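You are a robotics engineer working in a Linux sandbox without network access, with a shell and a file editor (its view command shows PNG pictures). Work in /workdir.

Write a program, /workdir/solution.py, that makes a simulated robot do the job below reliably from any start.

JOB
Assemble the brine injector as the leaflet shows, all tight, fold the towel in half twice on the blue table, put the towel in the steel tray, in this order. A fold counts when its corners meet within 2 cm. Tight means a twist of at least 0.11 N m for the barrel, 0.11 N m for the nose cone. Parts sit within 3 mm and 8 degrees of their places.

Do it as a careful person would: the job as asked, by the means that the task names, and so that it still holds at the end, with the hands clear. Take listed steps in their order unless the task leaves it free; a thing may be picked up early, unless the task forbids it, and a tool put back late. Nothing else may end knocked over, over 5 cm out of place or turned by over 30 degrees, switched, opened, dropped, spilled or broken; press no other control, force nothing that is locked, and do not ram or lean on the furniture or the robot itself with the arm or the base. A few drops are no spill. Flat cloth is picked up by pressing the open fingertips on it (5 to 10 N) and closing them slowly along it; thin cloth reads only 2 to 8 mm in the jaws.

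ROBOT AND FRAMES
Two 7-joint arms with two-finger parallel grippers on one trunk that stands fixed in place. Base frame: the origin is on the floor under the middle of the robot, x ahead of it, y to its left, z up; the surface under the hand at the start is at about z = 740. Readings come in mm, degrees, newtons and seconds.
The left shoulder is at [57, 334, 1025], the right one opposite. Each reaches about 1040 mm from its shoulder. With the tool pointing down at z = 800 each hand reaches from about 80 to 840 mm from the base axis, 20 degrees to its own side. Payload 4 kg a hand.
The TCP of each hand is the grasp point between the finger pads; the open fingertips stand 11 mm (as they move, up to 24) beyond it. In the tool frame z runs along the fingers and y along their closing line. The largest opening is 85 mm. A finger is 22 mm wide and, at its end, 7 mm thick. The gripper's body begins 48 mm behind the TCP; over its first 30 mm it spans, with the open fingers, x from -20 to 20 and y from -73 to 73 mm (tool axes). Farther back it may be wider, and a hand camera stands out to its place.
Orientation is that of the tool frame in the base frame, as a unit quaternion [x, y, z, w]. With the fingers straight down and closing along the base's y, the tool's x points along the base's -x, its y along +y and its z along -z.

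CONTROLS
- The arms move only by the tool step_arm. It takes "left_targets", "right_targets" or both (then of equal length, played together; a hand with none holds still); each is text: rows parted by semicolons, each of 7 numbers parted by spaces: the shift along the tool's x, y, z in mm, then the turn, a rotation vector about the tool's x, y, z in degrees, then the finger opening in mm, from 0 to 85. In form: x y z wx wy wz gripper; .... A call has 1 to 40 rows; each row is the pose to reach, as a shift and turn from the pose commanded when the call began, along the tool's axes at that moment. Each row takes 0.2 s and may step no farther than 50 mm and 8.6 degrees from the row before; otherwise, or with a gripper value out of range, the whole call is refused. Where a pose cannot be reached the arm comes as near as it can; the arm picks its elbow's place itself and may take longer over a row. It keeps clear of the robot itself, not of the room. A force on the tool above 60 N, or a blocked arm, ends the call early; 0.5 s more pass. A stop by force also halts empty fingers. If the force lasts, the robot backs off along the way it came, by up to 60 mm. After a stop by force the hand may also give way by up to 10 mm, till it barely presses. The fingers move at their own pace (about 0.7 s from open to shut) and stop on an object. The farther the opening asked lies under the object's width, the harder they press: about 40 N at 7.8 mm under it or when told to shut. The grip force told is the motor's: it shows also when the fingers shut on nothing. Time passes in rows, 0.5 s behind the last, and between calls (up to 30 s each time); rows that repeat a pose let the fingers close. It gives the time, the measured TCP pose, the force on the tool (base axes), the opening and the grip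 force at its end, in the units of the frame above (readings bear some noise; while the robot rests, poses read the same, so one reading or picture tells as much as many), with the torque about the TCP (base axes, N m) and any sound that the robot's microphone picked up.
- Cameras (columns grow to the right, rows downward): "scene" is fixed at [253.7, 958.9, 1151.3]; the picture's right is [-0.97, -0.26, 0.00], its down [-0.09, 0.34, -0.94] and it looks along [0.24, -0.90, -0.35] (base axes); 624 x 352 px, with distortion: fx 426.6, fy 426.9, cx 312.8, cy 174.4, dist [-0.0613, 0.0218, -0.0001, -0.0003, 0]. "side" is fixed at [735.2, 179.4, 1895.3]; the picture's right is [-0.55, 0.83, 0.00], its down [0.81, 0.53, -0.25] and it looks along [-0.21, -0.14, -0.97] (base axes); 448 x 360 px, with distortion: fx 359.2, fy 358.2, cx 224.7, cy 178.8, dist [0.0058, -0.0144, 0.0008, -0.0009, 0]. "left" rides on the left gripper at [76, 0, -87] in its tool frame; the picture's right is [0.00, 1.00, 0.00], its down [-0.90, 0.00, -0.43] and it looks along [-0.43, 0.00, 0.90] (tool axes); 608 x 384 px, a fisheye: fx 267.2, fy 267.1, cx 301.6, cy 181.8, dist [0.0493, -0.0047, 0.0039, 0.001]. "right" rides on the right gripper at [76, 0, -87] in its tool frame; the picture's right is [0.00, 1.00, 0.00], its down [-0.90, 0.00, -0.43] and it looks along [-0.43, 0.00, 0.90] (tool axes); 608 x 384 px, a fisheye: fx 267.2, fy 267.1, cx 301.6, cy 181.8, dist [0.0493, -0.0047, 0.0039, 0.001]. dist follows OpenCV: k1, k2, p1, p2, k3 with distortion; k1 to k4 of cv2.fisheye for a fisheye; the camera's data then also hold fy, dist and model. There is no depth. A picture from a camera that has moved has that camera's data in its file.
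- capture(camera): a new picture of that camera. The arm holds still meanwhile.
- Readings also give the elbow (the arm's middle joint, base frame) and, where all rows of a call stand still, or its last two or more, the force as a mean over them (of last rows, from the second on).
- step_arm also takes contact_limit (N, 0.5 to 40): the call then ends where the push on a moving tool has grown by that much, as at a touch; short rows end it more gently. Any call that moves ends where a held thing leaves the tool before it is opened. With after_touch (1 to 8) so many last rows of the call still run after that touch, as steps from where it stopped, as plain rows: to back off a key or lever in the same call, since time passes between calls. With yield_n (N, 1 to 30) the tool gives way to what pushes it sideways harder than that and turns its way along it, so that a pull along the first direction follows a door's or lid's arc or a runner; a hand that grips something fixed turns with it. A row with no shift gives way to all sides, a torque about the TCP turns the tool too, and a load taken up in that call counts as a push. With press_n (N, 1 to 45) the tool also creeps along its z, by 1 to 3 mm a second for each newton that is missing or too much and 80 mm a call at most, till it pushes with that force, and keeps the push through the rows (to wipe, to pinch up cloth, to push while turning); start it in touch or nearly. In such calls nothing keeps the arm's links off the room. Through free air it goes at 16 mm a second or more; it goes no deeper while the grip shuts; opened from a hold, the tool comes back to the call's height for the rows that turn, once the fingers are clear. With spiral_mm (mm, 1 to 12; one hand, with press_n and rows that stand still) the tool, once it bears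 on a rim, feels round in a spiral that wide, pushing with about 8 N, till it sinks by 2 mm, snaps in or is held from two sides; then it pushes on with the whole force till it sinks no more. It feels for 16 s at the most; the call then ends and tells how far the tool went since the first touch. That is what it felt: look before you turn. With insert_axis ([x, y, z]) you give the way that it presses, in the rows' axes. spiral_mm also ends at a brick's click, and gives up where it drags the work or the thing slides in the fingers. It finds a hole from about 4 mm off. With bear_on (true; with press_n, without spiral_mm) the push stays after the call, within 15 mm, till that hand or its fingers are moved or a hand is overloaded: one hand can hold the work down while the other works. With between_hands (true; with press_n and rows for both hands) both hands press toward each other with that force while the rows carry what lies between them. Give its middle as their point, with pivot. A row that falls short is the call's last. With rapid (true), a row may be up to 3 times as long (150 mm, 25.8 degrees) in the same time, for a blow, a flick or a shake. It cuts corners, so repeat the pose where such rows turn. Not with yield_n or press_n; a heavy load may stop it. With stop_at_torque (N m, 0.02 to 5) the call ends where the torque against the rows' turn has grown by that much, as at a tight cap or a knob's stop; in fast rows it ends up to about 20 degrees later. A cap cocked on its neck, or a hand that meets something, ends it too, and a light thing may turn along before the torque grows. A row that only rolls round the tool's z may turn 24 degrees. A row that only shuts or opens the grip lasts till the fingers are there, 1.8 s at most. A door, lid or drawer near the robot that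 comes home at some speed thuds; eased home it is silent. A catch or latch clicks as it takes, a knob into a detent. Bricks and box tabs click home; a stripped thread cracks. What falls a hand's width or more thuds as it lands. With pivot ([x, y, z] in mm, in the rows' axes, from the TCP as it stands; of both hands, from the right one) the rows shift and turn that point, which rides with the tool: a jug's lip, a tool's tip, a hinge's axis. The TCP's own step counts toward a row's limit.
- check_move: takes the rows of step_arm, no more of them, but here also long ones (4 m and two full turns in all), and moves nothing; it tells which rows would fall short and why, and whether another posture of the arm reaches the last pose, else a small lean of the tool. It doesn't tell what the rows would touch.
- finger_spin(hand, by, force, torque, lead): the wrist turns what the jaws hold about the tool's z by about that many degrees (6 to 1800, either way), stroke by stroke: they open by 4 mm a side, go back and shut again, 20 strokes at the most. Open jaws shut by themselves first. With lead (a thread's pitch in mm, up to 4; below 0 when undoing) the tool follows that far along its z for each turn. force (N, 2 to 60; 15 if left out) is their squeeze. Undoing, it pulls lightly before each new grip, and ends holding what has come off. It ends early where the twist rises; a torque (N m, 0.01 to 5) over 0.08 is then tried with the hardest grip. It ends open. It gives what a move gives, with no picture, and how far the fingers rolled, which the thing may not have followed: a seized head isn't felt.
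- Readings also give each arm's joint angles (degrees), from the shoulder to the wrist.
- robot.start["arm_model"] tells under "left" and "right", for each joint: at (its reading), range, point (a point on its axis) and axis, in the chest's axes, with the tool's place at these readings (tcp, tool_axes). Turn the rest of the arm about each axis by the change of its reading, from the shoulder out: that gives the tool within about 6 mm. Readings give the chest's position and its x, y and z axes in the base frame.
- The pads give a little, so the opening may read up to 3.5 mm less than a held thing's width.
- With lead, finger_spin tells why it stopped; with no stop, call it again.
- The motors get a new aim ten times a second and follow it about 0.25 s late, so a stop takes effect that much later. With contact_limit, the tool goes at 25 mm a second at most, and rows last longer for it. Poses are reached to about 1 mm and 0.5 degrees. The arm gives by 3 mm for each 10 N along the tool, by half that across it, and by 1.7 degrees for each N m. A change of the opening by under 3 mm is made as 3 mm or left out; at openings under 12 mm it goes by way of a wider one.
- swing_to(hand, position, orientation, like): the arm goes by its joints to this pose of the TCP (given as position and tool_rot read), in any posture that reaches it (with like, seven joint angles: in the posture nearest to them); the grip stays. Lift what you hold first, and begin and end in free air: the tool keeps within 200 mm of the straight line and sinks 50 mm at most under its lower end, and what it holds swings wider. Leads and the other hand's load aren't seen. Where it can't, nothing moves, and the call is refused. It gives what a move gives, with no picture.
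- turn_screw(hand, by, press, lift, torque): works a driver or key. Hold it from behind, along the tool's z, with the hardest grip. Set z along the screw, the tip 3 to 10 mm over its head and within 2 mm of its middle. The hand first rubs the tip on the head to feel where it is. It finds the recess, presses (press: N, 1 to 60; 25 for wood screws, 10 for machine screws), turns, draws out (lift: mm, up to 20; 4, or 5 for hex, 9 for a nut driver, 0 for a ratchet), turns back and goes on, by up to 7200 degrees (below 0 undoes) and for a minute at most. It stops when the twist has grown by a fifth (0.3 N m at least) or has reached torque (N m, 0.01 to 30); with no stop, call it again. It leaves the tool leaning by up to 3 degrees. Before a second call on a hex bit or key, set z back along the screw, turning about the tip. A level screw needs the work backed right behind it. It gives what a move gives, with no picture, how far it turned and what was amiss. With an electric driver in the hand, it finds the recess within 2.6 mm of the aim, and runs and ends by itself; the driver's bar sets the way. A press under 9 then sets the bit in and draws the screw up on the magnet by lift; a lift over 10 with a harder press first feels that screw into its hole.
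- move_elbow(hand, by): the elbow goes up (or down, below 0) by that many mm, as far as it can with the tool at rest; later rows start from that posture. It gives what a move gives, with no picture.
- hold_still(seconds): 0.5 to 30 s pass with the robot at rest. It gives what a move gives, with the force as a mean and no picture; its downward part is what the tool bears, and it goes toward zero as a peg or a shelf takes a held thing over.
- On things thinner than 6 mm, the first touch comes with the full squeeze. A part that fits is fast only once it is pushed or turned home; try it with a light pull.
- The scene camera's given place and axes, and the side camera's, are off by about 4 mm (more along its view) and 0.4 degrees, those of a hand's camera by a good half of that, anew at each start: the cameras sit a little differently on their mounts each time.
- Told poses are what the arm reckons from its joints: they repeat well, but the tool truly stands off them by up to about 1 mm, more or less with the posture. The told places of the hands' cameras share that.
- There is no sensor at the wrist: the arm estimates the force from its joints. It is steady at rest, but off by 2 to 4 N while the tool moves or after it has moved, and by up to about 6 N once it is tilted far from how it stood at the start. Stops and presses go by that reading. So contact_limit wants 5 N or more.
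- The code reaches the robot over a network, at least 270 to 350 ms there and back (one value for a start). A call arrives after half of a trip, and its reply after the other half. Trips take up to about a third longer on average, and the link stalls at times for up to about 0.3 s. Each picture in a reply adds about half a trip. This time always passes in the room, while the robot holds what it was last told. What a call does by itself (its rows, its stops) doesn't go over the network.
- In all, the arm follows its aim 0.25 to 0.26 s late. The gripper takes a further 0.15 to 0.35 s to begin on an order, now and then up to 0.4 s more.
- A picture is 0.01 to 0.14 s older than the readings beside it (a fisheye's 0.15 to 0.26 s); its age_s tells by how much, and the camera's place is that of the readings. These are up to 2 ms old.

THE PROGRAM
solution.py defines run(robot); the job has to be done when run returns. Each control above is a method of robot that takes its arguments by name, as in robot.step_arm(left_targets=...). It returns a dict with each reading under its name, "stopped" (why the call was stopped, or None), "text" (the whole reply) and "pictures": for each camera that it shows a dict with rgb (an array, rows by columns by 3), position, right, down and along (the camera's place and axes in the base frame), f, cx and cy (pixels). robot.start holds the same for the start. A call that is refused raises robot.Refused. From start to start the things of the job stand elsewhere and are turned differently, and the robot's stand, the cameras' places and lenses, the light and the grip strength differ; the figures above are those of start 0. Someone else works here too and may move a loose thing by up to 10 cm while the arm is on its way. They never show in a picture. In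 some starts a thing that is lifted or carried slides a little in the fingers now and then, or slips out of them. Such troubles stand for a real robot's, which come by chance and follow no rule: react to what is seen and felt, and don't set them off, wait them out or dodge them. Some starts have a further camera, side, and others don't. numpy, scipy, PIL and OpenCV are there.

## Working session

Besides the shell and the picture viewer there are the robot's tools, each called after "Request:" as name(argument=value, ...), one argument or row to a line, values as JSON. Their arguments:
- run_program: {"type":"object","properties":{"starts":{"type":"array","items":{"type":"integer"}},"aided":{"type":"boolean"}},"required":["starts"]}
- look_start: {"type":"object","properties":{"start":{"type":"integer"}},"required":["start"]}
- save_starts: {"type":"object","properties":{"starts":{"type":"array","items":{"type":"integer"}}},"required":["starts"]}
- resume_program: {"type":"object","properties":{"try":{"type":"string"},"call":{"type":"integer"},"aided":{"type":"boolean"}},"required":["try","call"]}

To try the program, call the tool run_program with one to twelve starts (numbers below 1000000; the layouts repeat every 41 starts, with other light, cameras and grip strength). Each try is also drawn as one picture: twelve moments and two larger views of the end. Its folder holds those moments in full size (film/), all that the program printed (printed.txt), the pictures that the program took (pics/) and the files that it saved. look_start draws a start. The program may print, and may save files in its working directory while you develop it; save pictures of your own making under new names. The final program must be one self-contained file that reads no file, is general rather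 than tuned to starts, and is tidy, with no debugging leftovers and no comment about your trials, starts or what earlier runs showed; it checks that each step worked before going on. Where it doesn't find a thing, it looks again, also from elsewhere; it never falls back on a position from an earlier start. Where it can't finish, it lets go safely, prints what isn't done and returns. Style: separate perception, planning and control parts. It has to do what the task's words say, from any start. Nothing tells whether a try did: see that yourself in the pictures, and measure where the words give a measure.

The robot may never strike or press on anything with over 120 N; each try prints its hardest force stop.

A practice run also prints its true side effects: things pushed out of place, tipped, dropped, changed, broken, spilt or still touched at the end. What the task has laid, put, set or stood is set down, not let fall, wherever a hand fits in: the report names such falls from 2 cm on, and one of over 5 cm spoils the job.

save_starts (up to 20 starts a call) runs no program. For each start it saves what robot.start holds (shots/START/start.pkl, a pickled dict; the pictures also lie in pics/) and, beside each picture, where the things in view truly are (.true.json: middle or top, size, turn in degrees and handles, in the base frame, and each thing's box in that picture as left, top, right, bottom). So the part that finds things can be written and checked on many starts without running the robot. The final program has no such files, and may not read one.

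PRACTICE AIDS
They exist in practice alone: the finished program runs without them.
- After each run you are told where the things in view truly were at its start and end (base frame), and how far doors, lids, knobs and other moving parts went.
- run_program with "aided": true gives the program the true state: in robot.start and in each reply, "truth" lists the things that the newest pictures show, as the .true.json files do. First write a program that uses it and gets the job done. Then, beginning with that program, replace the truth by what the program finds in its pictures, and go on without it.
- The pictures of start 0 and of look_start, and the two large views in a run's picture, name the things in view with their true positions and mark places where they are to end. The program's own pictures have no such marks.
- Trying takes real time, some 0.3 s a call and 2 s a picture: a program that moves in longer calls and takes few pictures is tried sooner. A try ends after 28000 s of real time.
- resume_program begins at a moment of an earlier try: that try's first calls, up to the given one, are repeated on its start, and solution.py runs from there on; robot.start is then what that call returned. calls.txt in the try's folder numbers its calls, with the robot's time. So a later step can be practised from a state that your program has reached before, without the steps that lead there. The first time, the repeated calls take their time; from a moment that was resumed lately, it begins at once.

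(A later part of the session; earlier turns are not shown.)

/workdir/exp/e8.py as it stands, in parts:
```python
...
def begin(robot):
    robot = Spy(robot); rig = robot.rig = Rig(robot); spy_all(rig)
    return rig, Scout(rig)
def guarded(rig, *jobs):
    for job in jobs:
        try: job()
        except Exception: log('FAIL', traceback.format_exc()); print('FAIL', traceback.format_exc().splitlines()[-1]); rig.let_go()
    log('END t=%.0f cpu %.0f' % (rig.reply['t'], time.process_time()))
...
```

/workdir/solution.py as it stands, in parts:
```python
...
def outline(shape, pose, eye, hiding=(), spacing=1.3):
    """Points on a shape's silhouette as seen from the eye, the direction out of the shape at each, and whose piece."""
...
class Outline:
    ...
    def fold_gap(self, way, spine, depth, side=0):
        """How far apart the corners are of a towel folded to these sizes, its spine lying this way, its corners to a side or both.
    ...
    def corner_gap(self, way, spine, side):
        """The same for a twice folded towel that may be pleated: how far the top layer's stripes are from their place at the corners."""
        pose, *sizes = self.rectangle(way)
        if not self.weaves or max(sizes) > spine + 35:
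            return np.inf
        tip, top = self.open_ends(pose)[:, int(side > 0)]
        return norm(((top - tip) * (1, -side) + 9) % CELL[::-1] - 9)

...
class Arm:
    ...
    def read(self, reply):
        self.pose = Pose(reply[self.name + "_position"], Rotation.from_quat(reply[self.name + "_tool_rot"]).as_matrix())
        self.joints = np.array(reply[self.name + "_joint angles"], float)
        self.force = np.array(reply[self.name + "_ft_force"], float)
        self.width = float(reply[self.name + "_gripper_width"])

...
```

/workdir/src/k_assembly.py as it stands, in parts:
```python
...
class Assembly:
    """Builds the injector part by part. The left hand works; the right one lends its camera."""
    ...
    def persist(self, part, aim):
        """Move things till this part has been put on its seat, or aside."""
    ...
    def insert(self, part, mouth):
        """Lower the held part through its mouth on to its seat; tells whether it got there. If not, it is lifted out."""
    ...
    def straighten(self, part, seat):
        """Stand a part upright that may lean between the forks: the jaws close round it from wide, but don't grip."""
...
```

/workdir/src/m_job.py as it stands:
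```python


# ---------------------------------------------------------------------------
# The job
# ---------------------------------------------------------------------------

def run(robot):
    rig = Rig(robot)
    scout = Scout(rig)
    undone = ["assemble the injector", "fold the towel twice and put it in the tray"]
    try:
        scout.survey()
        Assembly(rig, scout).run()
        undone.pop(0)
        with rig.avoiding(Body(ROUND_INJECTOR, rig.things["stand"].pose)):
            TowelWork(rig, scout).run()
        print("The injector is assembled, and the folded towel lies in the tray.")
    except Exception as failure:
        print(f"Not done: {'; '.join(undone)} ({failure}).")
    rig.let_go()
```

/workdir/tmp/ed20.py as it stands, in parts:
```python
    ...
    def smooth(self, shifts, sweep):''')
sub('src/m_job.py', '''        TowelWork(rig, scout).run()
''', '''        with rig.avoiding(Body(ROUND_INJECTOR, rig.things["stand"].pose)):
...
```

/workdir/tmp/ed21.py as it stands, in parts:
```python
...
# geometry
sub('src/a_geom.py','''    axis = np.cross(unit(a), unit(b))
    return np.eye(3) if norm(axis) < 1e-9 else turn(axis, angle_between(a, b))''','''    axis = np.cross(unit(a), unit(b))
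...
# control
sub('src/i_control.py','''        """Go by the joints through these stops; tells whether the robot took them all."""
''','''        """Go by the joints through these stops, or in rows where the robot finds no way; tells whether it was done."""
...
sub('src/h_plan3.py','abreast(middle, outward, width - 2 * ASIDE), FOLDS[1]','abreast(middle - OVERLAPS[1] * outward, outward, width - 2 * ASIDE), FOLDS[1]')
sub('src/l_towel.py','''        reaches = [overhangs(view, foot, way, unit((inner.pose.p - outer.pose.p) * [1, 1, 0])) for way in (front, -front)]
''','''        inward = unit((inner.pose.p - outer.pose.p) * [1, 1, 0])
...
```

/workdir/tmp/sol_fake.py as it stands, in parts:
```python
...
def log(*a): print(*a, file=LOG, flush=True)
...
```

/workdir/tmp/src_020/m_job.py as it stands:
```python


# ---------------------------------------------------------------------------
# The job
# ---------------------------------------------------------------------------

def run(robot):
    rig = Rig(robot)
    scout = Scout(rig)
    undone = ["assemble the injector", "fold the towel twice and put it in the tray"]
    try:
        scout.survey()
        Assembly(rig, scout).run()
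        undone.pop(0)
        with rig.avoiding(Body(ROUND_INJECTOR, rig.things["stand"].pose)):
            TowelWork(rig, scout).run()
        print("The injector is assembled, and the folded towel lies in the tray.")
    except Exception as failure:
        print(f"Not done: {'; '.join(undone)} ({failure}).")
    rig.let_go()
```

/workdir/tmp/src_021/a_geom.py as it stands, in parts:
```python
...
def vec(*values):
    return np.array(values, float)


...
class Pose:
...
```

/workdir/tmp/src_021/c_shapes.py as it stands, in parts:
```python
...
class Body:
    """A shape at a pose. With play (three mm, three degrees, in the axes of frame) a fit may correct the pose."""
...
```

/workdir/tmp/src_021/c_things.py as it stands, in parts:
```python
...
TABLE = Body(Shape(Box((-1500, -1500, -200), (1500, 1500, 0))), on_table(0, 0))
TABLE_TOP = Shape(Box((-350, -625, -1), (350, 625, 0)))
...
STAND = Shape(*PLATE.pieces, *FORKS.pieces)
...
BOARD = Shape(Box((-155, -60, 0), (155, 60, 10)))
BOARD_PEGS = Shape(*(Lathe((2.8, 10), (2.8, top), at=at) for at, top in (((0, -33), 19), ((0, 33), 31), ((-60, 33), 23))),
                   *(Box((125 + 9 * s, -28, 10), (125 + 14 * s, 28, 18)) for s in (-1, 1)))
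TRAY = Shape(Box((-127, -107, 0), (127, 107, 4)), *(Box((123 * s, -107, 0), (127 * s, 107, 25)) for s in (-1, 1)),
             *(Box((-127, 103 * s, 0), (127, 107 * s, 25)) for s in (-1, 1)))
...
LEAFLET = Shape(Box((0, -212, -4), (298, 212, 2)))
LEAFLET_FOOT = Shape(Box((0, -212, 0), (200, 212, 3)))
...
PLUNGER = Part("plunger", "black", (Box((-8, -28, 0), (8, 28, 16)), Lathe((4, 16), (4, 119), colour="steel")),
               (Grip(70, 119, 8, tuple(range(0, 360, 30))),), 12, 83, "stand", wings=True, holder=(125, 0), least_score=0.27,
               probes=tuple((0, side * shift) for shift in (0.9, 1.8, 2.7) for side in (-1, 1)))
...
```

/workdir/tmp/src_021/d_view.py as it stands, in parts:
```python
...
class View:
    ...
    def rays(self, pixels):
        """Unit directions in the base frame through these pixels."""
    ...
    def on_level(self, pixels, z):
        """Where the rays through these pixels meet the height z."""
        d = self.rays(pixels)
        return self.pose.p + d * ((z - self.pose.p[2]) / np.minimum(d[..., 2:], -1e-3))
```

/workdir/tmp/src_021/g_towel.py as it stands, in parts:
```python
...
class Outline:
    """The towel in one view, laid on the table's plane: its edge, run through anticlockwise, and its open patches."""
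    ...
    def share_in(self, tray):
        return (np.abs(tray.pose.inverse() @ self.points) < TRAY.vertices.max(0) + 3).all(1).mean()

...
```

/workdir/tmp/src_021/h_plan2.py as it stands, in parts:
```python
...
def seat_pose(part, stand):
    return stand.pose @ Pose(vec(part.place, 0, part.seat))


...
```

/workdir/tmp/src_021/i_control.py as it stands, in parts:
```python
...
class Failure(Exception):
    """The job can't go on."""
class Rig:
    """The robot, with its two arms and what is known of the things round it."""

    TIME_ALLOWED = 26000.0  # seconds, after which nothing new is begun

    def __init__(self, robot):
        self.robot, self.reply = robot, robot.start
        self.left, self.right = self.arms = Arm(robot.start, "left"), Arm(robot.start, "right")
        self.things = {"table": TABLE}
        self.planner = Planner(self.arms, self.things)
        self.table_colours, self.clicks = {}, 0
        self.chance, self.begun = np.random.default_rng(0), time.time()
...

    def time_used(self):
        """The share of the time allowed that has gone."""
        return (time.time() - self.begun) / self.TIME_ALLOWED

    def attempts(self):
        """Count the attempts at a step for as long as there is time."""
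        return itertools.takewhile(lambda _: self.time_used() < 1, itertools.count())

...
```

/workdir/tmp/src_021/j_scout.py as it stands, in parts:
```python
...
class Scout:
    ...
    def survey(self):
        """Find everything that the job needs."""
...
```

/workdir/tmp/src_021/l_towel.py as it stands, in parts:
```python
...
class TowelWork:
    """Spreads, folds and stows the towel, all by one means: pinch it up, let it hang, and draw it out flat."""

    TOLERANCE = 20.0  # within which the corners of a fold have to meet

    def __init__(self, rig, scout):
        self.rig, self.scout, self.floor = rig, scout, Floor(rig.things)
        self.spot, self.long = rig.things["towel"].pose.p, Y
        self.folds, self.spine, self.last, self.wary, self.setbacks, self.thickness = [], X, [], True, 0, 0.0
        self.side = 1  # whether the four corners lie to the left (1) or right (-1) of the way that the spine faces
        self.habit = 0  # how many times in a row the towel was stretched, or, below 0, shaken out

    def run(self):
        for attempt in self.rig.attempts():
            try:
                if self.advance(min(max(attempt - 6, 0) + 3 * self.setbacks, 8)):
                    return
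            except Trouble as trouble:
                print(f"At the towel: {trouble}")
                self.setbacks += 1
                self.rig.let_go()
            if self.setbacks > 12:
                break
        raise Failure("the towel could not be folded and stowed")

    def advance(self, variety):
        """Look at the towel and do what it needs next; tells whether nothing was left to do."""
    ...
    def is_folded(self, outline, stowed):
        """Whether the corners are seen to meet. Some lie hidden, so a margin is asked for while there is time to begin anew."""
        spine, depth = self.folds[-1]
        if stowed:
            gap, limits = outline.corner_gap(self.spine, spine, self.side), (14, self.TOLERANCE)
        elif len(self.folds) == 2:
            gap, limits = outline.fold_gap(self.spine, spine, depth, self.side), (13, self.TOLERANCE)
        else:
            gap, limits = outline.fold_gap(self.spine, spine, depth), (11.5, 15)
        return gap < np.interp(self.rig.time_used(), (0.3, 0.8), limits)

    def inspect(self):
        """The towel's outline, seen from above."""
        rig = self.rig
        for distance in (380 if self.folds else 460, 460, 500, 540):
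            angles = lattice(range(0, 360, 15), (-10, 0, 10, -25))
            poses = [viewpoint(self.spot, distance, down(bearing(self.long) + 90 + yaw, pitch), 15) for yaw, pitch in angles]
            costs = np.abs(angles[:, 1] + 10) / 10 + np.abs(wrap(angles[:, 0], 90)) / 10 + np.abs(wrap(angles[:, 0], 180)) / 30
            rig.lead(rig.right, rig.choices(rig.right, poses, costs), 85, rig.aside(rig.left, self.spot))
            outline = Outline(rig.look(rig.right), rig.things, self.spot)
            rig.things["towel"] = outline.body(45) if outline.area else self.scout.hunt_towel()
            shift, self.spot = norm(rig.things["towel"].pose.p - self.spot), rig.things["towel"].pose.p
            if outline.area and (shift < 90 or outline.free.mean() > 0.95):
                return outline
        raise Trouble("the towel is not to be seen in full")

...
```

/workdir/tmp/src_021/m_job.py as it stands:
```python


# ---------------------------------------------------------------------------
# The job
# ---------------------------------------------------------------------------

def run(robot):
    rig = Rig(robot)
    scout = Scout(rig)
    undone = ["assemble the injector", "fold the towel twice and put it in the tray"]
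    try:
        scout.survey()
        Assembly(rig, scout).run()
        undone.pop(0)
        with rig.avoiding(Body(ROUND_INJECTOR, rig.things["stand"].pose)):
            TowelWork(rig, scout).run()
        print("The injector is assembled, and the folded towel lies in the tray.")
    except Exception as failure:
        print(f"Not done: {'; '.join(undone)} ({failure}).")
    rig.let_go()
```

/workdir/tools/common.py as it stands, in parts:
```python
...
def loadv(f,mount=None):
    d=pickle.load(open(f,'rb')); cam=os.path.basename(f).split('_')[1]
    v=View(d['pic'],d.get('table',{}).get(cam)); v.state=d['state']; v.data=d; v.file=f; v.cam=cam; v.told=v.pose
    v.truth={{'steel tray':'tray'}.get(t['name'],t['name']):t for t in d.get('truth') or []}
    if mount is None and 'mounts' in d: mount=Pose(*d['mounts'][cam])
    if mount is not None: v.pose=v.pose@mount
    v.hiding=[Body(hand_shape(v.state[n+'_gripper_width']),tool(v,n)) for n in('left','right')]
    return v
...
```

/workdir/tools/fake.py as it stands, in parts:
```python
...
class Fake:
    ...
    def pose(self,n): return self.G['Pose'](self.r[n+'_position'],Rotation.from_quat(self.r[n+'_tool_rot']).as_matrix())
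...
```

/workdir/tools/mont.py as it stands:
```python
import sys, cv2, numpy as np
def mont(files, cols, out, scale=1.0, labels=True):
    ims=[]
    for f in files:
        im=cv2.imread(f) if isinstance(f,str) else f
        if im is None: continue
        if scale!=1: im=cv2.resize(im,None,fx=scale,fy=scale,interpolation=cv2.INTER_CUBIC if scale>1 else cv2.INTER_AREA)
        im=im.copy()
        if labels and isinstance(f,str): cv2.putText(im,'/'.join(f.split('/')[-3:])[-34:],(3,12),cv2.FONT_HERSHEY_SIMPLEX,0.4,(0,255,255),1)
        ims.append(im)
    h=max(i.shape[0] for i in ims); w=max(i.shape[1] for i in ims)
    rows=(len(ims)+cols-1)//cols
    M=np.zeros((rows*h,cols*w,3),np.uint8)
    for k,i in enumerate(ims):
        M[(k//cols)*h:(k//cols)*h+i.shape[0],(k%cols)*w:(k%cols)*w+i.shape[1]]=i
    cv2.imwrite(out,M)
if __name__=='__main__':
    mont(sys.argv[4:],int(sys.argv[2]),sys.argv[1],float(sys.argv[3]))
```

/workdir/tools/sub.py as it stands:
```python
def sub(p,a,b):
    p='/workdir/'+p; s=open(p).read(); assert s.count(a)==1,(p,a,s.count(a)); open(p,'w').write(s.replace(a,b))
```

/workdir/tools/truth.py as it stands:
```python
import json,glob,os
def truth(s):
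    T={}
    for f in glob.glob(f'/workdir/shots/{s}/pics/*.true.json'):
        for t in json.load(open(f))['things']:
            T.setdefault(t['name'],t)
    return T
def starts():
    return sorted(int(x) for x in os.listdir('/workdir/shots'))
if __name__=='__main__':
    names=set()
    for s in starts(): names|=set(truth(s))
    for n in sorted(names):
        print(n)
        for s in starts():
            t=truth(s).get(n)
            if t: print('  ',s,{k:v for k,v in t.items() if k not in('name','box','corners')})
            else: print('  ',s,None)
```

```bash
cd /workdir; tail -n 40 tools/fake.py; cat tmp/fk3.py | head -30; grep -n -A32 'def fold_gap' src/g_towel.py; grep -n -A22 'def corner_gap' src/g_towel.py
```

```text
        self.G=G; self.start=pickle.load(open(f'/workdir/shots/{s}/start.pkl','rb')); self.start['truth']=list(truth(s).values())
        self.r={k:v for k,v in self.start.items() if k not in('pictures','truth')}; self.r['stopped']=None; self.r['text']=''
        self.K={n:G['Kinematics'](self.start,n) for n in('left','right')}
    def pose(self,n): return self.G['Pose'](self.r[n+'_position'],Rotation.from_quat(self.r[n+'_tool_rot']).as_matrix())
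    def swing_to(self,hand,position,orientation,like):
        self.r=dict(self.r); self.r['t']+=1.3+np.abs(np.array(like)-self.r[hand+'_joint angles']).max()/20
        self.r[hand+'_position']=position; self.r[hand+'_tool_rot']=orientation; self.r[hand+'_joint angles']=like; return self.r
    def step_arm(self,**kw):
        self.r=dict(self.r)
        for n in('left','right'):
            if n+'_targets' in kw:
                rows=np.array([[float(x) for x in r.split()] for r in kw[n+'_targets'].split(';')]); assert len(rows)<=40
                Ps=[self.G['Pose'](np.zeros(3))]+[self.G['Pose'](r[:3],self.G['from_rotvec'](r[3:6])) for r in rows]
                g=np.max([a.gap(b) for a,b in zip(Ps,Ps[1:])],axis=0)
                if g[0]>50 or g[1]>8.6: print('FAKE: row too long',g); raise Refused('row')
                for r_ in Ps[1:-1]:
                    q,c=self.K[n].postures([self.pose(n)@r_]); c=c[0]+np.abs(q[0]-self.r[n+'_joint angles']).max(-1)/3
                    if np.isfinite(c.min()): self.r[n+'_joint angles']=q[0,c.argmin()].tolist()
                P=self.pose(n)@self.G['Pose'](rows[-1,:3],self.G['from_rotvec'](rows[-1,3:6]))
                self.r[n+'_position']=P.p.tolist(); self.r[n+'_tool_rot']=Rotation.from_matrix(P.R).as_quat().tolist(); self.r[n+'_gripper_width']=max(rows[-1,6],self.grip if n=='left' else self.cloth)
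                q,c=self.K[n].postures([P]); c=c[0]+np.abs(q[0]-self.r[n+'_joint angles']).max(-1)/3
                if np.isinf(c.min()): print('FAKE: out of reach',n,P.p)
                else: self.r[n+'_joint angles']=q[0,c.argmin()].tolist()
        self.r['t']+=1.0+0.2*len(rows); return self.r
    def check_move(self,**kw): return {'text':'every row is in reach','stopped':None}
    def hold_still(self,**kw): return self.r
    def finger_spin(self,**kw):
        self.spins+=1; r=dict(self.r); r['t']+=65 if self.spins%2 else 5; self.r=dict(r); r.update({'stopped':'twist','text':'fingers rolled: %d'%(690 if self.spins%2 else 2)}); return r
    def capture(self,camera):
        pic=dict(self.start['pictures'][camera]); G=self.G
        if camera in('left','right'):
            C=self.pose(camera)@G['CAMERA']; pic.update(position=C.p,right=C.R[:,0],down=C.R[:,1],along=C.R[:,2])
            if 'render' in G: pic['rgb']=G['render'](pic,self)
        return {'pictures':{camera:pic},'stopped':None,'text':''}
if __name__=='__main__':
    d='/workdir/tmp/fake/'+sys.argv[1]; os.makedirs(d,exist_ok=True); os.chdir(d)
    for s in sys.argv[1:]:
        for f in glob.glob('*.pkl'): os.remove(f)
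        G={}; exec(compile(open(os.environ.get('SOL','/workdir/solution.py')).read(),'solution.py','exec'),G); t=time.time()
        F=Fake(int(s),G); G['SEED']=int(s); G['run'](F); print(s,'sim %.0f cpu %.1f'%(F.r['t'],time.time()-t),'rss',__import__('resource').getrusage(0).ru_maxrss//1024,'swings',open('log.txt').read().count('swing_to'),{l.strip() for l in open('log.txt') if l.startswith('PRINT') or ('Error' in l or 'Failure' in l or 'Trouble' in l) and 'raise' not in l},flush=True)
exec(open('/workdir/tmp/fk2.py').read())
def pickle_dump(*a): pass
pickle = type('P', (), {'dump': staticmethod(pickle_dump)})
def find_furniture(views):
    T = TRUTH; t = np.array(T['blue table']['top']); b = T['drying board']
    l = T.get('leaflet', {'yaw': -90, 'centre': t + [130, 10, 0]}); R = turn(Z, wrap(l['yaw'] + 90, 180))
    th = {'table top': Body(TABLE_TOP, Pose(t)), 'stand': Body(STAND, Pose(t + [-50, 245, 0]), colour='white'), 'board': Body(BOARD, on_table(*b['centre'][:2], b['yaw'] + 90)),
          'tray': Body(TRAY, on_table(*T['tray'].get('top', T['tray'].get('centre'))[:2], T['tray']['yaw'])), 'leaflet': Body(LEAFLET, Pose(vec(*l['centre'][:2], 740) - R @ vec(96, 0, 0), R @ LEAFLET_LEAN))}
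    th["leaflet's foot"] = Body(LEAFLET_FOOT, Pose(th['leaflet'].pose.p, R))
    CLOTH.update(pose=on_table(*T['towel']['centre'][:2], 37 * SEED), size=(230, 220), cut=(-10, -120)[SEED % 2]); CLOTH['tray'] = th['tray']
    return {n: (b, 1) for n, b in th.items()}
def find_tray(views): return CLOTH['tray'], 1
def camera_mount(*a): return Pose(np.zeros(3))
def refine(body, *a, **k): return body, 1
def find_towel(*a): return heap_round(np.array(TRUTH['towel']['centre']) + 95 * Lathe.CIRCLE, 55)
def search(part, *a): return true_body(part.name), 0.9
def recognise(part, views, spot, things, reach): return things[part.name], 0.9
class Evidence:
    def __init__(self, view, part, things): self.part = part
def match(*a): return 0.9
Scout.mind_board = lambda self, view: True
class StandViews:
    known = []
    def __init__(self, views, things, part, pose): self.things, self.part = things, part
    def mouth(self): return self.things['stand'].pose @ vec(self.part.place, 0, self.part.entry)
    def held(self, pose, tool): return self.part.at(pose)
    def seated(self, pose): return self.part.at(pose), 0.9
_take, _bring, _release, _press = Assembly.take, Assembly.bring, Assembly.release, Assembly.press
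def take(self, step): self.rig.robot.robot.grip = step.pick.hold.width; self.part = step.part; return _take(self, step)
def release(self, arm, access): _release(self, arm, access); self.rig.robot.robot.grip = 2.5
189:    def fold_gap(self, way, spine, depth, side=0):
190-        """How far apart the corners are of a towel folded to these sizes, its spine lying this way, its corners to a side or both.
191-
192-        Layers that don't match make the outline too large at the open edge, or stand out from under the top one."""
193-        pose, deep, wide = self.rectangle(way)
194-        if not self.weaves or abs(deep - depth) > 40 or abs(wide - spine) > 40:
195-            return np.inf
196-        tips, tops = self.open_ends(pose)
197-        uncovered = norm((tops - tips)[int(side > 0)]) if side else np.linalg.norm((tops - tips) * (1, 2), axis=1).max()
198-        return max(math.hypot(np.ptp(tips[:, 1]) - spine, 2 * (deep / 2 - FRINGE - tips[:, 0].min() - depth)), uncovered)
199-
200-    def corner_gap(self, way, spine, side):
201-        """The same for a twice folded towel that may be pleated: how far the top layer's stripes are from their place at the corners."""
202-        pose, *sizes = self.rectangle(way)
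203-        if not self.weaves or max(sizes) > spine + 35:
204-            return np.inf
205-        tip, top = self.open_ends(pose)[:, int(side > 0)]
206-        return norm(((top - tip) * (1, -side) + 9) % CELL[::-1] - 9)
207-
208-    def share_in(self, tray):
209-        return (np.abs(tray.pose.inverse() @ self.points) < TRAY.vertices.max(0) + 3).all(1).mean()
210-
211-    def body(self, height):
212-        (x, y), sizes, yaw = cv2.minAreaRect(np.float32(self.points[:, :2]))
213-        return Body(Shape(Box(vec(*sizes, 0) / -2, vec(*sizes, 2 * height) / 2)), on_table(x, y, yaw))
214-
215-    def likeness_near(self, point, view):
216-        """How well a later view agrees with this one round a point (1 at best), or None where it shows too little."""
217-        spots = vec(*point[:2], self.level) + lattice(*[np.arange(-51, 52, 3.0)] * 2, [0])[None]
218-        seen = self.in_view(spots) & (sample(np.float32(view.open_to_view), view.project(spots)) > 0.9)
219-        if seen.sum() < 150:
220-            return None
221-
200:    def corner_gap(self, way, spine, side):
201-        """The same for a twice folded towel that may be pleated: how far the top layer's stripes are from their place at the corners."""
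202-        pose, *sizes = self.rectangle(way)
203-        if not self.weaves or max(sizes) > spine + 35:
204-            return np.inf
205-        tip, top = self.open_ends(pose)[:, int(side > 0)]
206-        return norm(((top - tip) * (1, -side) + 9) % CELL[::-1] - 9)
207-
208-    def share_in(self, tray):
209-        return (np.abs(tray.pose.inverse() @ self.points) < TRAY.vertices.max(0) + 3).all(1).mean()
210-
211-    def body(self, height):
212-        (x, y), sizes, yaw = cv2.minAreaRect(np.float32(self.points[:, :2]))
213-        return Body(Shape(Box(vec(*sizes, 0) / -2, vec(*sizes, 2 * height) / 2)), on_table(x, y, yaw))
214-
215-    def likeness_near(self, point, view):
216-        """How well a later view agrees with this one round a point (1 at best), or None where it shows too little."""
217-        spots = vec(*point[:2], self.level) + lattice(*[np.arange(-51, 52, 3.0)] * 2, [0])[None]
218-        seen = self.in_view(spots) & (sample(np.float32(view.open_to_view), view.project(spots)) > 0.9)
219-        if seen.sum() < 150:
220-            return None
221-
222-        def pattern(view, spots):
```

```bash
cd /workdir; cat > tmp/ed23.py <<'E'
import sys; sys.path.insert(0,'tools')
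from sub import sub
sub('src/l_towel.py','''        return gap < np.interp(self.rig.time_used(), (0.3, 0.8), limits)
''','''        limit = np.interp(self.rig.time_used(), (0.3, 0.8), limits)
        print(f"Fold {len(self.folds)}{' in the tray' * int(stowed)}: corners about {gap:.0f} mm apart, {limit:.0f} mm allowed.")
        return gap < limit
''')
sub('src/m_job.py','''        undone.pop(0)
''','''        undone.pop(0)
        print("The injector is assembled.")
''')
sub('src/m_job.py','''The injector is assembled, and the folded towel lies in the tray.''','''The folded towel lies in the tray.''')
E
python3 tmp/ed23.py; sed -i 's/def held(self, pose, tool): return/def held(self, pose, tool, far=False): return/' tmp/fk3.py; sed -i 's/lambda r, s, pose, tool: log(.HELD./lambda r, s, pose, tool, *a: log('"'"'HELD'"'"'/' exp/e8.py
cat > tmp/x_st.py <<'E'
def run(robot):
    rig, scout = begin(robot)
    def job():
        scout.survey(); A = Assembly(rig, scout); seat = seat_pose(PLUNGER, rig.things['stand'])
        A.straighten(PLUNGER, seat); log('PRINT straightened', A.hand.pose.p, A.hand.pose.R[:, 1], seat.p)
        for part in (PLUNGER,): A.persist(part, 'seat')
    guarded(rig, job)
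E
time timeout 100 tools/dry.sh tmp/x_st.py 0 5; tail -n 32 tmp/fake/0/log.txt | cut -c1-200
```

```text
0 sim 69 cpu 5.4 rss 194 swings 0 {'PRINT straightened [630. 170. 916.] [ 0. -1.  0.] [630. 170. 752.]'}
5 sim 73 cpu 5.7 rss 193 swings 0 {'PRINT straightened [530. 120. 916.] [ 0. -1. -0.] [530. 120. 752.]'}
===== plunger seat t=32
STEP cpu 3.1 left plunger seat (240, 0) hold [  0.    0.  113.4] costs [0. 0. 0.] open 21.0 21.0 pick z [ 0.  0. -1.] place z [ 0.  0. -1.]
  #29 step_arm t=35.6 l [630.  170.  920.6] F[0. 0. 0.] w21.0  rows 11 q50  
  #30 step_arm t=38.6 l [630.  170.  873.4] F[0. 0. 0.] w21.0 {'contact_limit': 8} rows 10 q6  
  #31 step_arm t=40.8 l [630.  170.  865.4] F[0. 0. 0.] w21.0 {'contact_limit': 6.0} rows 6 q1  
  #32 step_arm t=42.0 l [630.  170.  865.4] F[0. 0. 0.] w8.0  rows 1 q0  
  #33 step_arm t=45.8 l [630.  170.  976.4] F[0. 0. 0.] w8.0  rows 14 q16  
TAKEN width 8.0
  #35 step_arm t=50.0 l [630.  170.  971.4] F[0. 0. 0.] w8.0 r [488.2 132.  845.8] F[0. 0. 0.] w85.0  rows 16 q124  
  #36 step_arm t=52.2 l [630.  170.  945.4] F[0. 0. 0.] w8.0 {'contact_limit': 8} rows 6 q4  
   bottom [630. 170.  92.] 
  #37 v009_left_plunger-align.pkl
  #38 v010_right_plunger-align.pkl
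HELD plunger [630.  170.  891.5] [0. 0. 1.] change [0. 0. 0.] [-0. -0. -0.] off [ 0.  0. -9.] known [] cpu 0.0 truth [634.0, 310.0, 809.0] t0 y-90 z[750.0, 869.0]
MOUTH [630. 170. 823.]
  #39 step_arm t=53.8 l [630.  170.  941.9] F[0. 0. 0.] w8.0 {'contact_limit': 6.25} rows 3 q0  
   bottom [630.  170.   88.5] 
  #40 step_arm t=55.2 l [630.  170.  938.9] F[0. 0. 0.] w8.0 {'contact_limit': 6.25} rows 2 q0  
   bottom [630.  170.   85.5] 
  #41 step_arm t=57.8 l [630.  170.  931.4] F[0. 0. 0.] w8.0 {'contact_limit': 6.0} rows 8 q1  
   bottom [630. 170.  78.] 
  #42 step_arm t=61.4 l [630.  170.  882.4] F[0. 0. 0.] w8.0 {'contact_limit': 7.5} rows 13 q6  
   bottom [630. 170.  29.] 
  #43 step_arm t=65.2 l [630.  170.  866.4] F[0. 0. 0.] w8.0 {'contact_limit': 6.1} rows 14 q2  
   bottom [630. 170.  13.] TOUCH
INSERT True [630. 170.  13.]
  #44 step_arm t=67.0 l [630.  170.  866.4] F[0. 0. 0.] w21.0  rows 4 q0  
  #45 step_arm t=69.4 l [630.  170.  921.6] F[0. 0. 0.] w21.0  rows 7 q7  
  #46 v011_left_plunger-done.pkl
  #47 v012_right_plunger-done.pkl
SEATED plunger [630. 170.  12.] rise 0.0 sup 0.90 truth [634.0, 310.0, 809.0] t0 y-90 z[750.0, 869.0]
END t=69 cpu 6
real	0m6.359s
user	0m11.499s
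sys	0m0.457s
```

```bash
cd /workdir; cat > tmp/ed24.py <<'E'
import sys; sys.path.insert(0,'tools')
from sub import sub
sub('src/i_control.py','''    def time_used(self):
        """The share of the time allowed that has gone."""
        return (time.time() - self.begun) / self.TIME_ALLOWED
''','''    def time_left(self):
        return self.begun + self.TIME_ALLOWED - time.time()
''')
sub('src/i_control.py','self.time_used() < 1','self.time_left() > 0')
sub('src/l_towel.py','''    TOLERANCE = 20.0  # within which the corners of a fold have to meet
''','''    TOLERANCE = 20.0  # within which the corners of a fold have to meet
    ROUND = 1500.0  # seconds that it takes to begin anew
''')
sub('src/l_towel.py','''        self.habit = 0  #''','''        self.gap = np.inf  # between the corners, as last seen
        self.habit = 0  #''')
sub('src/l_towel.py','''                if self.advance(min(max(attempt - 6, 0) + 3 * self.setbacks, 8)):
                    return
''','''                if self.advance(min(max(attempt - 6, 0) + 3 * self.setbacks, 8)):
                    return self.gap < self.TOLERANCE
''')
sub('src/l_towel.py','''    def run(self):
''','''    def run(self):
        """Work on till the towel lies in the tray; tells whether its corners meet."""
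''')
s=open('src/l_towel.py').read(); i=s.index('        if stowed:\n            gap, limits'); j=s.index('    def inspect(self)')
open('src/l_towel.py','w').write(s[:i]+'''        if stowed:
            self.gap, limits = outline.corner_gap(self.spine, spine, self.side), (self.TOLERANCE, 14)
        elif len(self.folds) == 2:
            self.gap, limits = outline.fold_gap(self.spine, spine, depth, self.side), (self.TOLERANCE, 13)
        else:
            self.gap, limits = outline.fold_gap(self.spine, spine, depth), (15, 11.5)
        left = self.rig.time_left()
        limit = np.interp(left, (self.ROUND, 0.6 * self.rig.TIME_ALLOWED), limits) if left > self.ROUND else 2 * self.TOLERANCE
        print(f"Fold {len(self.folds)}{' in the tray' if stowed else ''}: corners about {self.gap:.0f} mm apart, {limit:.0f} mm allowed.")
        return self.gap < limit

'''+s[j:])
sub('src/m_job.py','''            TowelWork(rig, scout).run()
''','''            if not TowelWork(rig, scout).run():
                raise Failure("the towel lies in the tray, but its corners don't meet")
''')
E
python3 tmp/ed24.py; grep -n 'time_used\|TIME_ALLOWED' src/*.py; sed -i 's/TIME_ALLOWED = 26000.0/TIME_ALLOWED = 6150.0/' src/i_control.py; tools/build.sh; python3 -m pyflakes solution.py 2>&1 | head; python3 - <<'E'
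import ast,builtins,symtable
src=open('/workdir/solution.py').read()
G={}; exec(compile(src,'solution.py','exec'),G)
def walk(t):
    for s in t.get_symbols():
        if s.is_global() and s.is_referenced() and s.get_name() not in G and not hasattr(builtins,s.get_name()): print('UNDEFINED',t.get_name(),s.get_name())
    for c in t.get_children(): walk(c)
walk(symtable.symtable(src,'s','exec'))
import re
tree=ast.parse(src)
defs=[n.name for n in ast.walk(tree) if isinstance(n,(ast.FunctionDef,ast.ClassDef))]+[t.id for n in tree.body if isinstance(n,ast.Assign) for t in ast.walk(n.targets[0]) if isinstance(t,ast.Name)]
print('unused',[d for d in set(defs) if len(re.findall(r'\b'+d+r'\b',src))<2 and not d.startswith('__')])
print(max(map(len,src.splitlines())))
E
sed -n 1,40p solution.py; grep -n 'TIME_ALLOWED' solution.py; grep -n -i 'open(\|truth\|debug\|TODO' solution.py
```

```text
src/i_control.py:30:    TIME_ALLOWED = 26000.0  # seconds, after which nothing new is begun
src/i_control.py:77:        return self.begun + self.TIME_ALLOWED - time.time()
src/l_towel.py:73:        limit = np.interp(left, (self.ROUND, 0.6 * self.rig.TIME_ALLOWED), limits) if left > self.ROUND else 2 * self.TOLERANCE
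3274 solution.py
python3.13: No module named pyflakes
UNDEFINED top part
unused ['on_level']
146
import contextlib
import copy
import dataclasses
import functools
import itertools
import math
import re
import time

import cv2
import numpy as np
from scipy import ndimage, spatial
from scipy.spatial.transform import Rotation

# ---------------------------------------------------------------------------
# Geometry (millimetres and degrees throughout)
# ---------------------------------------------------------------------------

X, Y, Z = np.eye(3)


def vec(*values):
    return np.array(values, float)


def unit(v):
    v = np.asarray(v, float)
    return v / max(np.linalg.norm(v), 1e-12)


def norm(v):
    return float(np.linalg.norm(v))


def wrap(angle, period=360.0):
    return (angle + period / 2) % period - period / 2


def heading(angle):
    """The level unit vector at this angle from the base's x."""
2346:    TIME_ALLOWED = 6150.0  # seconds, after which nothing new is begun
2393:        return self.begun + self.TIME_ALLOWED - time.time()
3125:        limit = np.interp(left, (self.ROUND, 0.6 * self.rig.TIME_ALLOWED), limits) if left > self.ROUND else 2 * self.TOLERANCE
```

```bash
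cd /workdir; cat > tmp/t_fold.py <<'E'
import sys; sys.path.insert(0,'tools')
from common import *
import glob, types
SH={'table':TABLE.shape,'table top':TABLE_TOP,'stand':STAND,'board':BOARD,'tray':TRAY,'leaflet':LEAFLET,'pegs':BOARD_PEGS}
n=0
for d in sorted(glob.glob('runs/020_start*')):
    fs=sorted(glob.glob(d+'/v*inspect[12].pkl'))[-3:]
    for f in fs:
        v=loadv(f); th={k:Body(SH[k],Pose(*p)) for k,p in v.data['things'].items() if k in SH}; th["leaflet's foot"]=Body(LEAFLET_FOOT,Pose(th['leaflet'].pose.p))
        o=Outline(v,th,vec(*v.data['things']['towel'][0]))
        w=TowelWork.__new__(TowelWork); w.rig=types.SimpleNamespace(time_left=lambda:3000,TIME_ALLOWED=6000); w.side=1; w.spine=X
        w.folds=[(290,175)]*int(f[-5]); st=o.share_in(th['tray'])>0.5
        print(f[5:],end=' '); print(w.is_folded(o,st)); n+=1
    if n>8: break
E
timeout 60 python3 tmp/t_fold.py 2>&1 | tail -n 24
```

```text
020_start131/v086_right_inspect1.pkl Fold 1: corners about 20 mm apart, 12 mm allowed.
False
020_start131/v090_right_inspect2.pkl Fold 2: corners about inf mm apart, 15 mm allowed.
False
020_start131/v093_right_inspect2.pkl Fold 2 in the tray: corners about inf mm apart, 16 mm allowed.
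False
020_start133/v096_right_inspect1.pkl Fold 1: corners about inf mm apart, 12 mm allowed.
False
020_start133/v100_right_inspect2.pkl Fold 2: corners about inf mm apart, 15 mm allowed.
False
020_start133/v103_right_inspect2.pkl Traceback (most recent call last):
  File "/workdir/tmp/t_fold.py", line 13, in <module>
    print(f[5:],end=' '); print(w.is_folded(o,st)); n+=1
                                ~~~~~~~~~~~^^^^^^
  File "/workdir/src/l_towel.py", line 69, in is_folded
    self.gap, limits = outline.fold_gap(self.spine, spine, depth, self.side), (self.TOLERANCE, 13)
                       ~~~~~~~~~~~~~~~~^^^^^^^^^^^^^^^^^^^^^^^^^^^^^^^^^^^^^
  File "/workdir/src/g_towel.py", line 193, in fold_gap
    pose, deep, wide = self.rectangle(way)
                       ~~~~~~~~~~~~~~^^^^^
  File "/workdir/src/g_towel.py", line 171, in rectangle
    yaw = np.angle(((self.normals[self.free] @ (1, 1j, 0)) ** 4).sum(), deg=True) / 4
                     ^^^^^^^^^^^^
AttributeError: 'Outline' object has no attribute 'normals'
```

```bash
cd /workdir; grep -n -B2 -A7 'on_level' src/*.py; cat tools/build.sh; grep -n '^# [A-Z]' solution.py
```

```text
src/d_view.py-151-        return q @ self.pose.R.T
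src/d_view.py-152-
src/d_view.py:153:    def on_level(self, pixels, z):
src/d_view.py-154-        """Where the rays through these pixels meet the height z."""
src/d_view.py-155-        d = self.rays(pixels)
src/d_view.py-156-        return self.pose.p + d * ((z - self.pose.p[2]) / np.minimum(d[..., 2:], -1e-3))
src/d_view.py-157-
#!/bin/sh
cd /workdir
if [ -n "$1" ]; then cat src/*.py exp/dbg.py "$@" > solution.py; else cat src/*.py > solution.py; fi
python -m py_compile solution.py && wc -l solution.py
16:# Geometry (millimetres and degrees throughout)
291:# The hand and the things of the job. Parts are given upright, as assembled, with z = 0 at their lower end.
406:# Perception: pictures and colours
747:# Perception: the large things
873:# Perception: the parts
1127:# Perception: the towel
1354:# Planning: room for the arms
1642:# Planning: how to hold a part
1952:# Planning: how to handle the towel
2320:# Control: moves and pictures
2547:# Control: looking for things
2721:# Control: the injector
3056:# Control: the towel
3256:# The job
```

```bash
cd /workdir; python3 - <<'E'
import sys; sys.path.insert(0,'tools')
from sub import sub
sub('src/d_view.py','''    def on_level(self, pixels, z):
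        """Where the rays through these pixels meet the height z."""
        d = self.rays(pixels)
        return self.pose.p + d * ((z - self.pose.p[2]) / np.minimum(d[..., 2:], -1e-3))

''','')
s=open('src/a_geom.py').read()
open('src/a_geom.py','w').write('''"""Assembles the brine injector, folds the towel in half twice and lays it in the steel tray.

Perception fits models of the things to the hands' pictures, planning chooses holds and free ways for the arms,
and control carries them out and checks each step by sight, touch and sound.
"""

'''+s)
E
tools/build.sh; grep -c '\.rays(' solution.py; rm -rf tmp/src_022; cp -r src tmp/src_022; cp solution.py tmp/solution_022.py
```

```text
3275 solution.py
0
```

```bash
cd /workdir; grep -n 'rays\|undistort' src/*.py; sed -n 125,156p src/d_view.py
```

```text
src/b_kin.py:3:    """Rotation matrices for arrays of unit axes and angles."""
src/d_view.py:141:    def rays(self, pixels):
src/e_fit.py:46:    rays = (points - eye) / ranges[:, None]
src/e_fit.py:49:        start, local = inverse @ eye, rays @ body.pose.R
src/h_plan.py:218:        """Stops along a swing, so that no piece strays far from its straight line."""

    def project(self, points):
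        """Pixels of points given in the base frame."""
        q = (np.asarray(points, float) - self.pose.p) @ self.pose.R
        k = self.dist
        if self.fisheye:
            r = np.maximum(np.hypot(q[..., 0], q[..., 1]), 1e-9)
            t = np.arctan2(r, q[..., 2])
            t2 = t * t
            xy = q[..., :2] * (t * (1 + t2 * (k[0] + t2 * (k[1] + t2 * (k[2] + t2 * k[3])))) / r)[..., None]
        else:
            xy = np.clip(q[..., :2] / np.maximum(q[..., 2:], 1e-6), -1.6, 1.6)
            r2 = (xy ** 2).sum(-1, keepdims=True)
            xy = xy * (1 + r2 * (k[0] + r2 * k[1]))
        return xy * self.focal + self.centre

    def rays(self, pixels):
        """Unit directions in the base frame through these pixels."""
        xy = (np.asarray(pixels, float) - self.centre) / self.focal
        rd = np.maximum(np.hypot(xy[..., 0], xy[..., 1]), 1e-9)
        k, t = self.dist, rd.copy()
        for _ in range(10):
            t2 = t * t
            t = rd / (1 + t2 * (k[0] + t2 * (k[1] + (t2 * (k[2] + t2 * k[3]) if self.fisheye else 0))))
        t = t if self.fisheye else np.arctan(t)
        q = np.concatenate([xy * (np.sin(t) / rd)[..., None], np.cos(t)[..., None]], -1)
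        return q @ self.pose.R.T
```

```bash
cd /workdir; python3 - <<'E'
s=open('src/d_view.py').read(); i=s.index('    def rays(self'); j=s.index('        return q @ self.pose.R.T\n',i)+len('        return q @ self.pose.R.T\n\n')
open('src/d_view.py','w').write(s[:i]+s[j:])
E
tools/build.sh; python3 - <<'E'
import ast,re
src=open('/workdir/solution.py').read(); G={}; exec(compile(src,'solution.py','exec'),G); tree=ast.parse(src)
defs=[n.name for n in ast.walk(tree) if isinstance(n,(ast.FunctionDef,ast.ClassDef))]
print('unused',[d for d in set(defs) if len(re.findall(r'\b'+d+r'\b',src))<2 and not d.startswith('__')])
E
sed -n 136,146p src/d_view.py; rm -rf tmp/src_022; cp -r src tmp/src_022; cp solution.py tmp/solution_022.py; ls runs | sed 's/.*start//' | sort -n | uniq | tail -n 5
```

```text
3263 solution.py
unused []
            xy = np.clip(q[..., :2] / np.maximum(q[..., 2:], 1e-6), -1.6, 1.6)
            r2 = (xy ** 2).sum(-1, keepdims=True)
            xy = xy * (1 + r2 * (k[0] + r2 * k[1]))
        return xy * self.focal + self.centre

188
189
191
194
198
```

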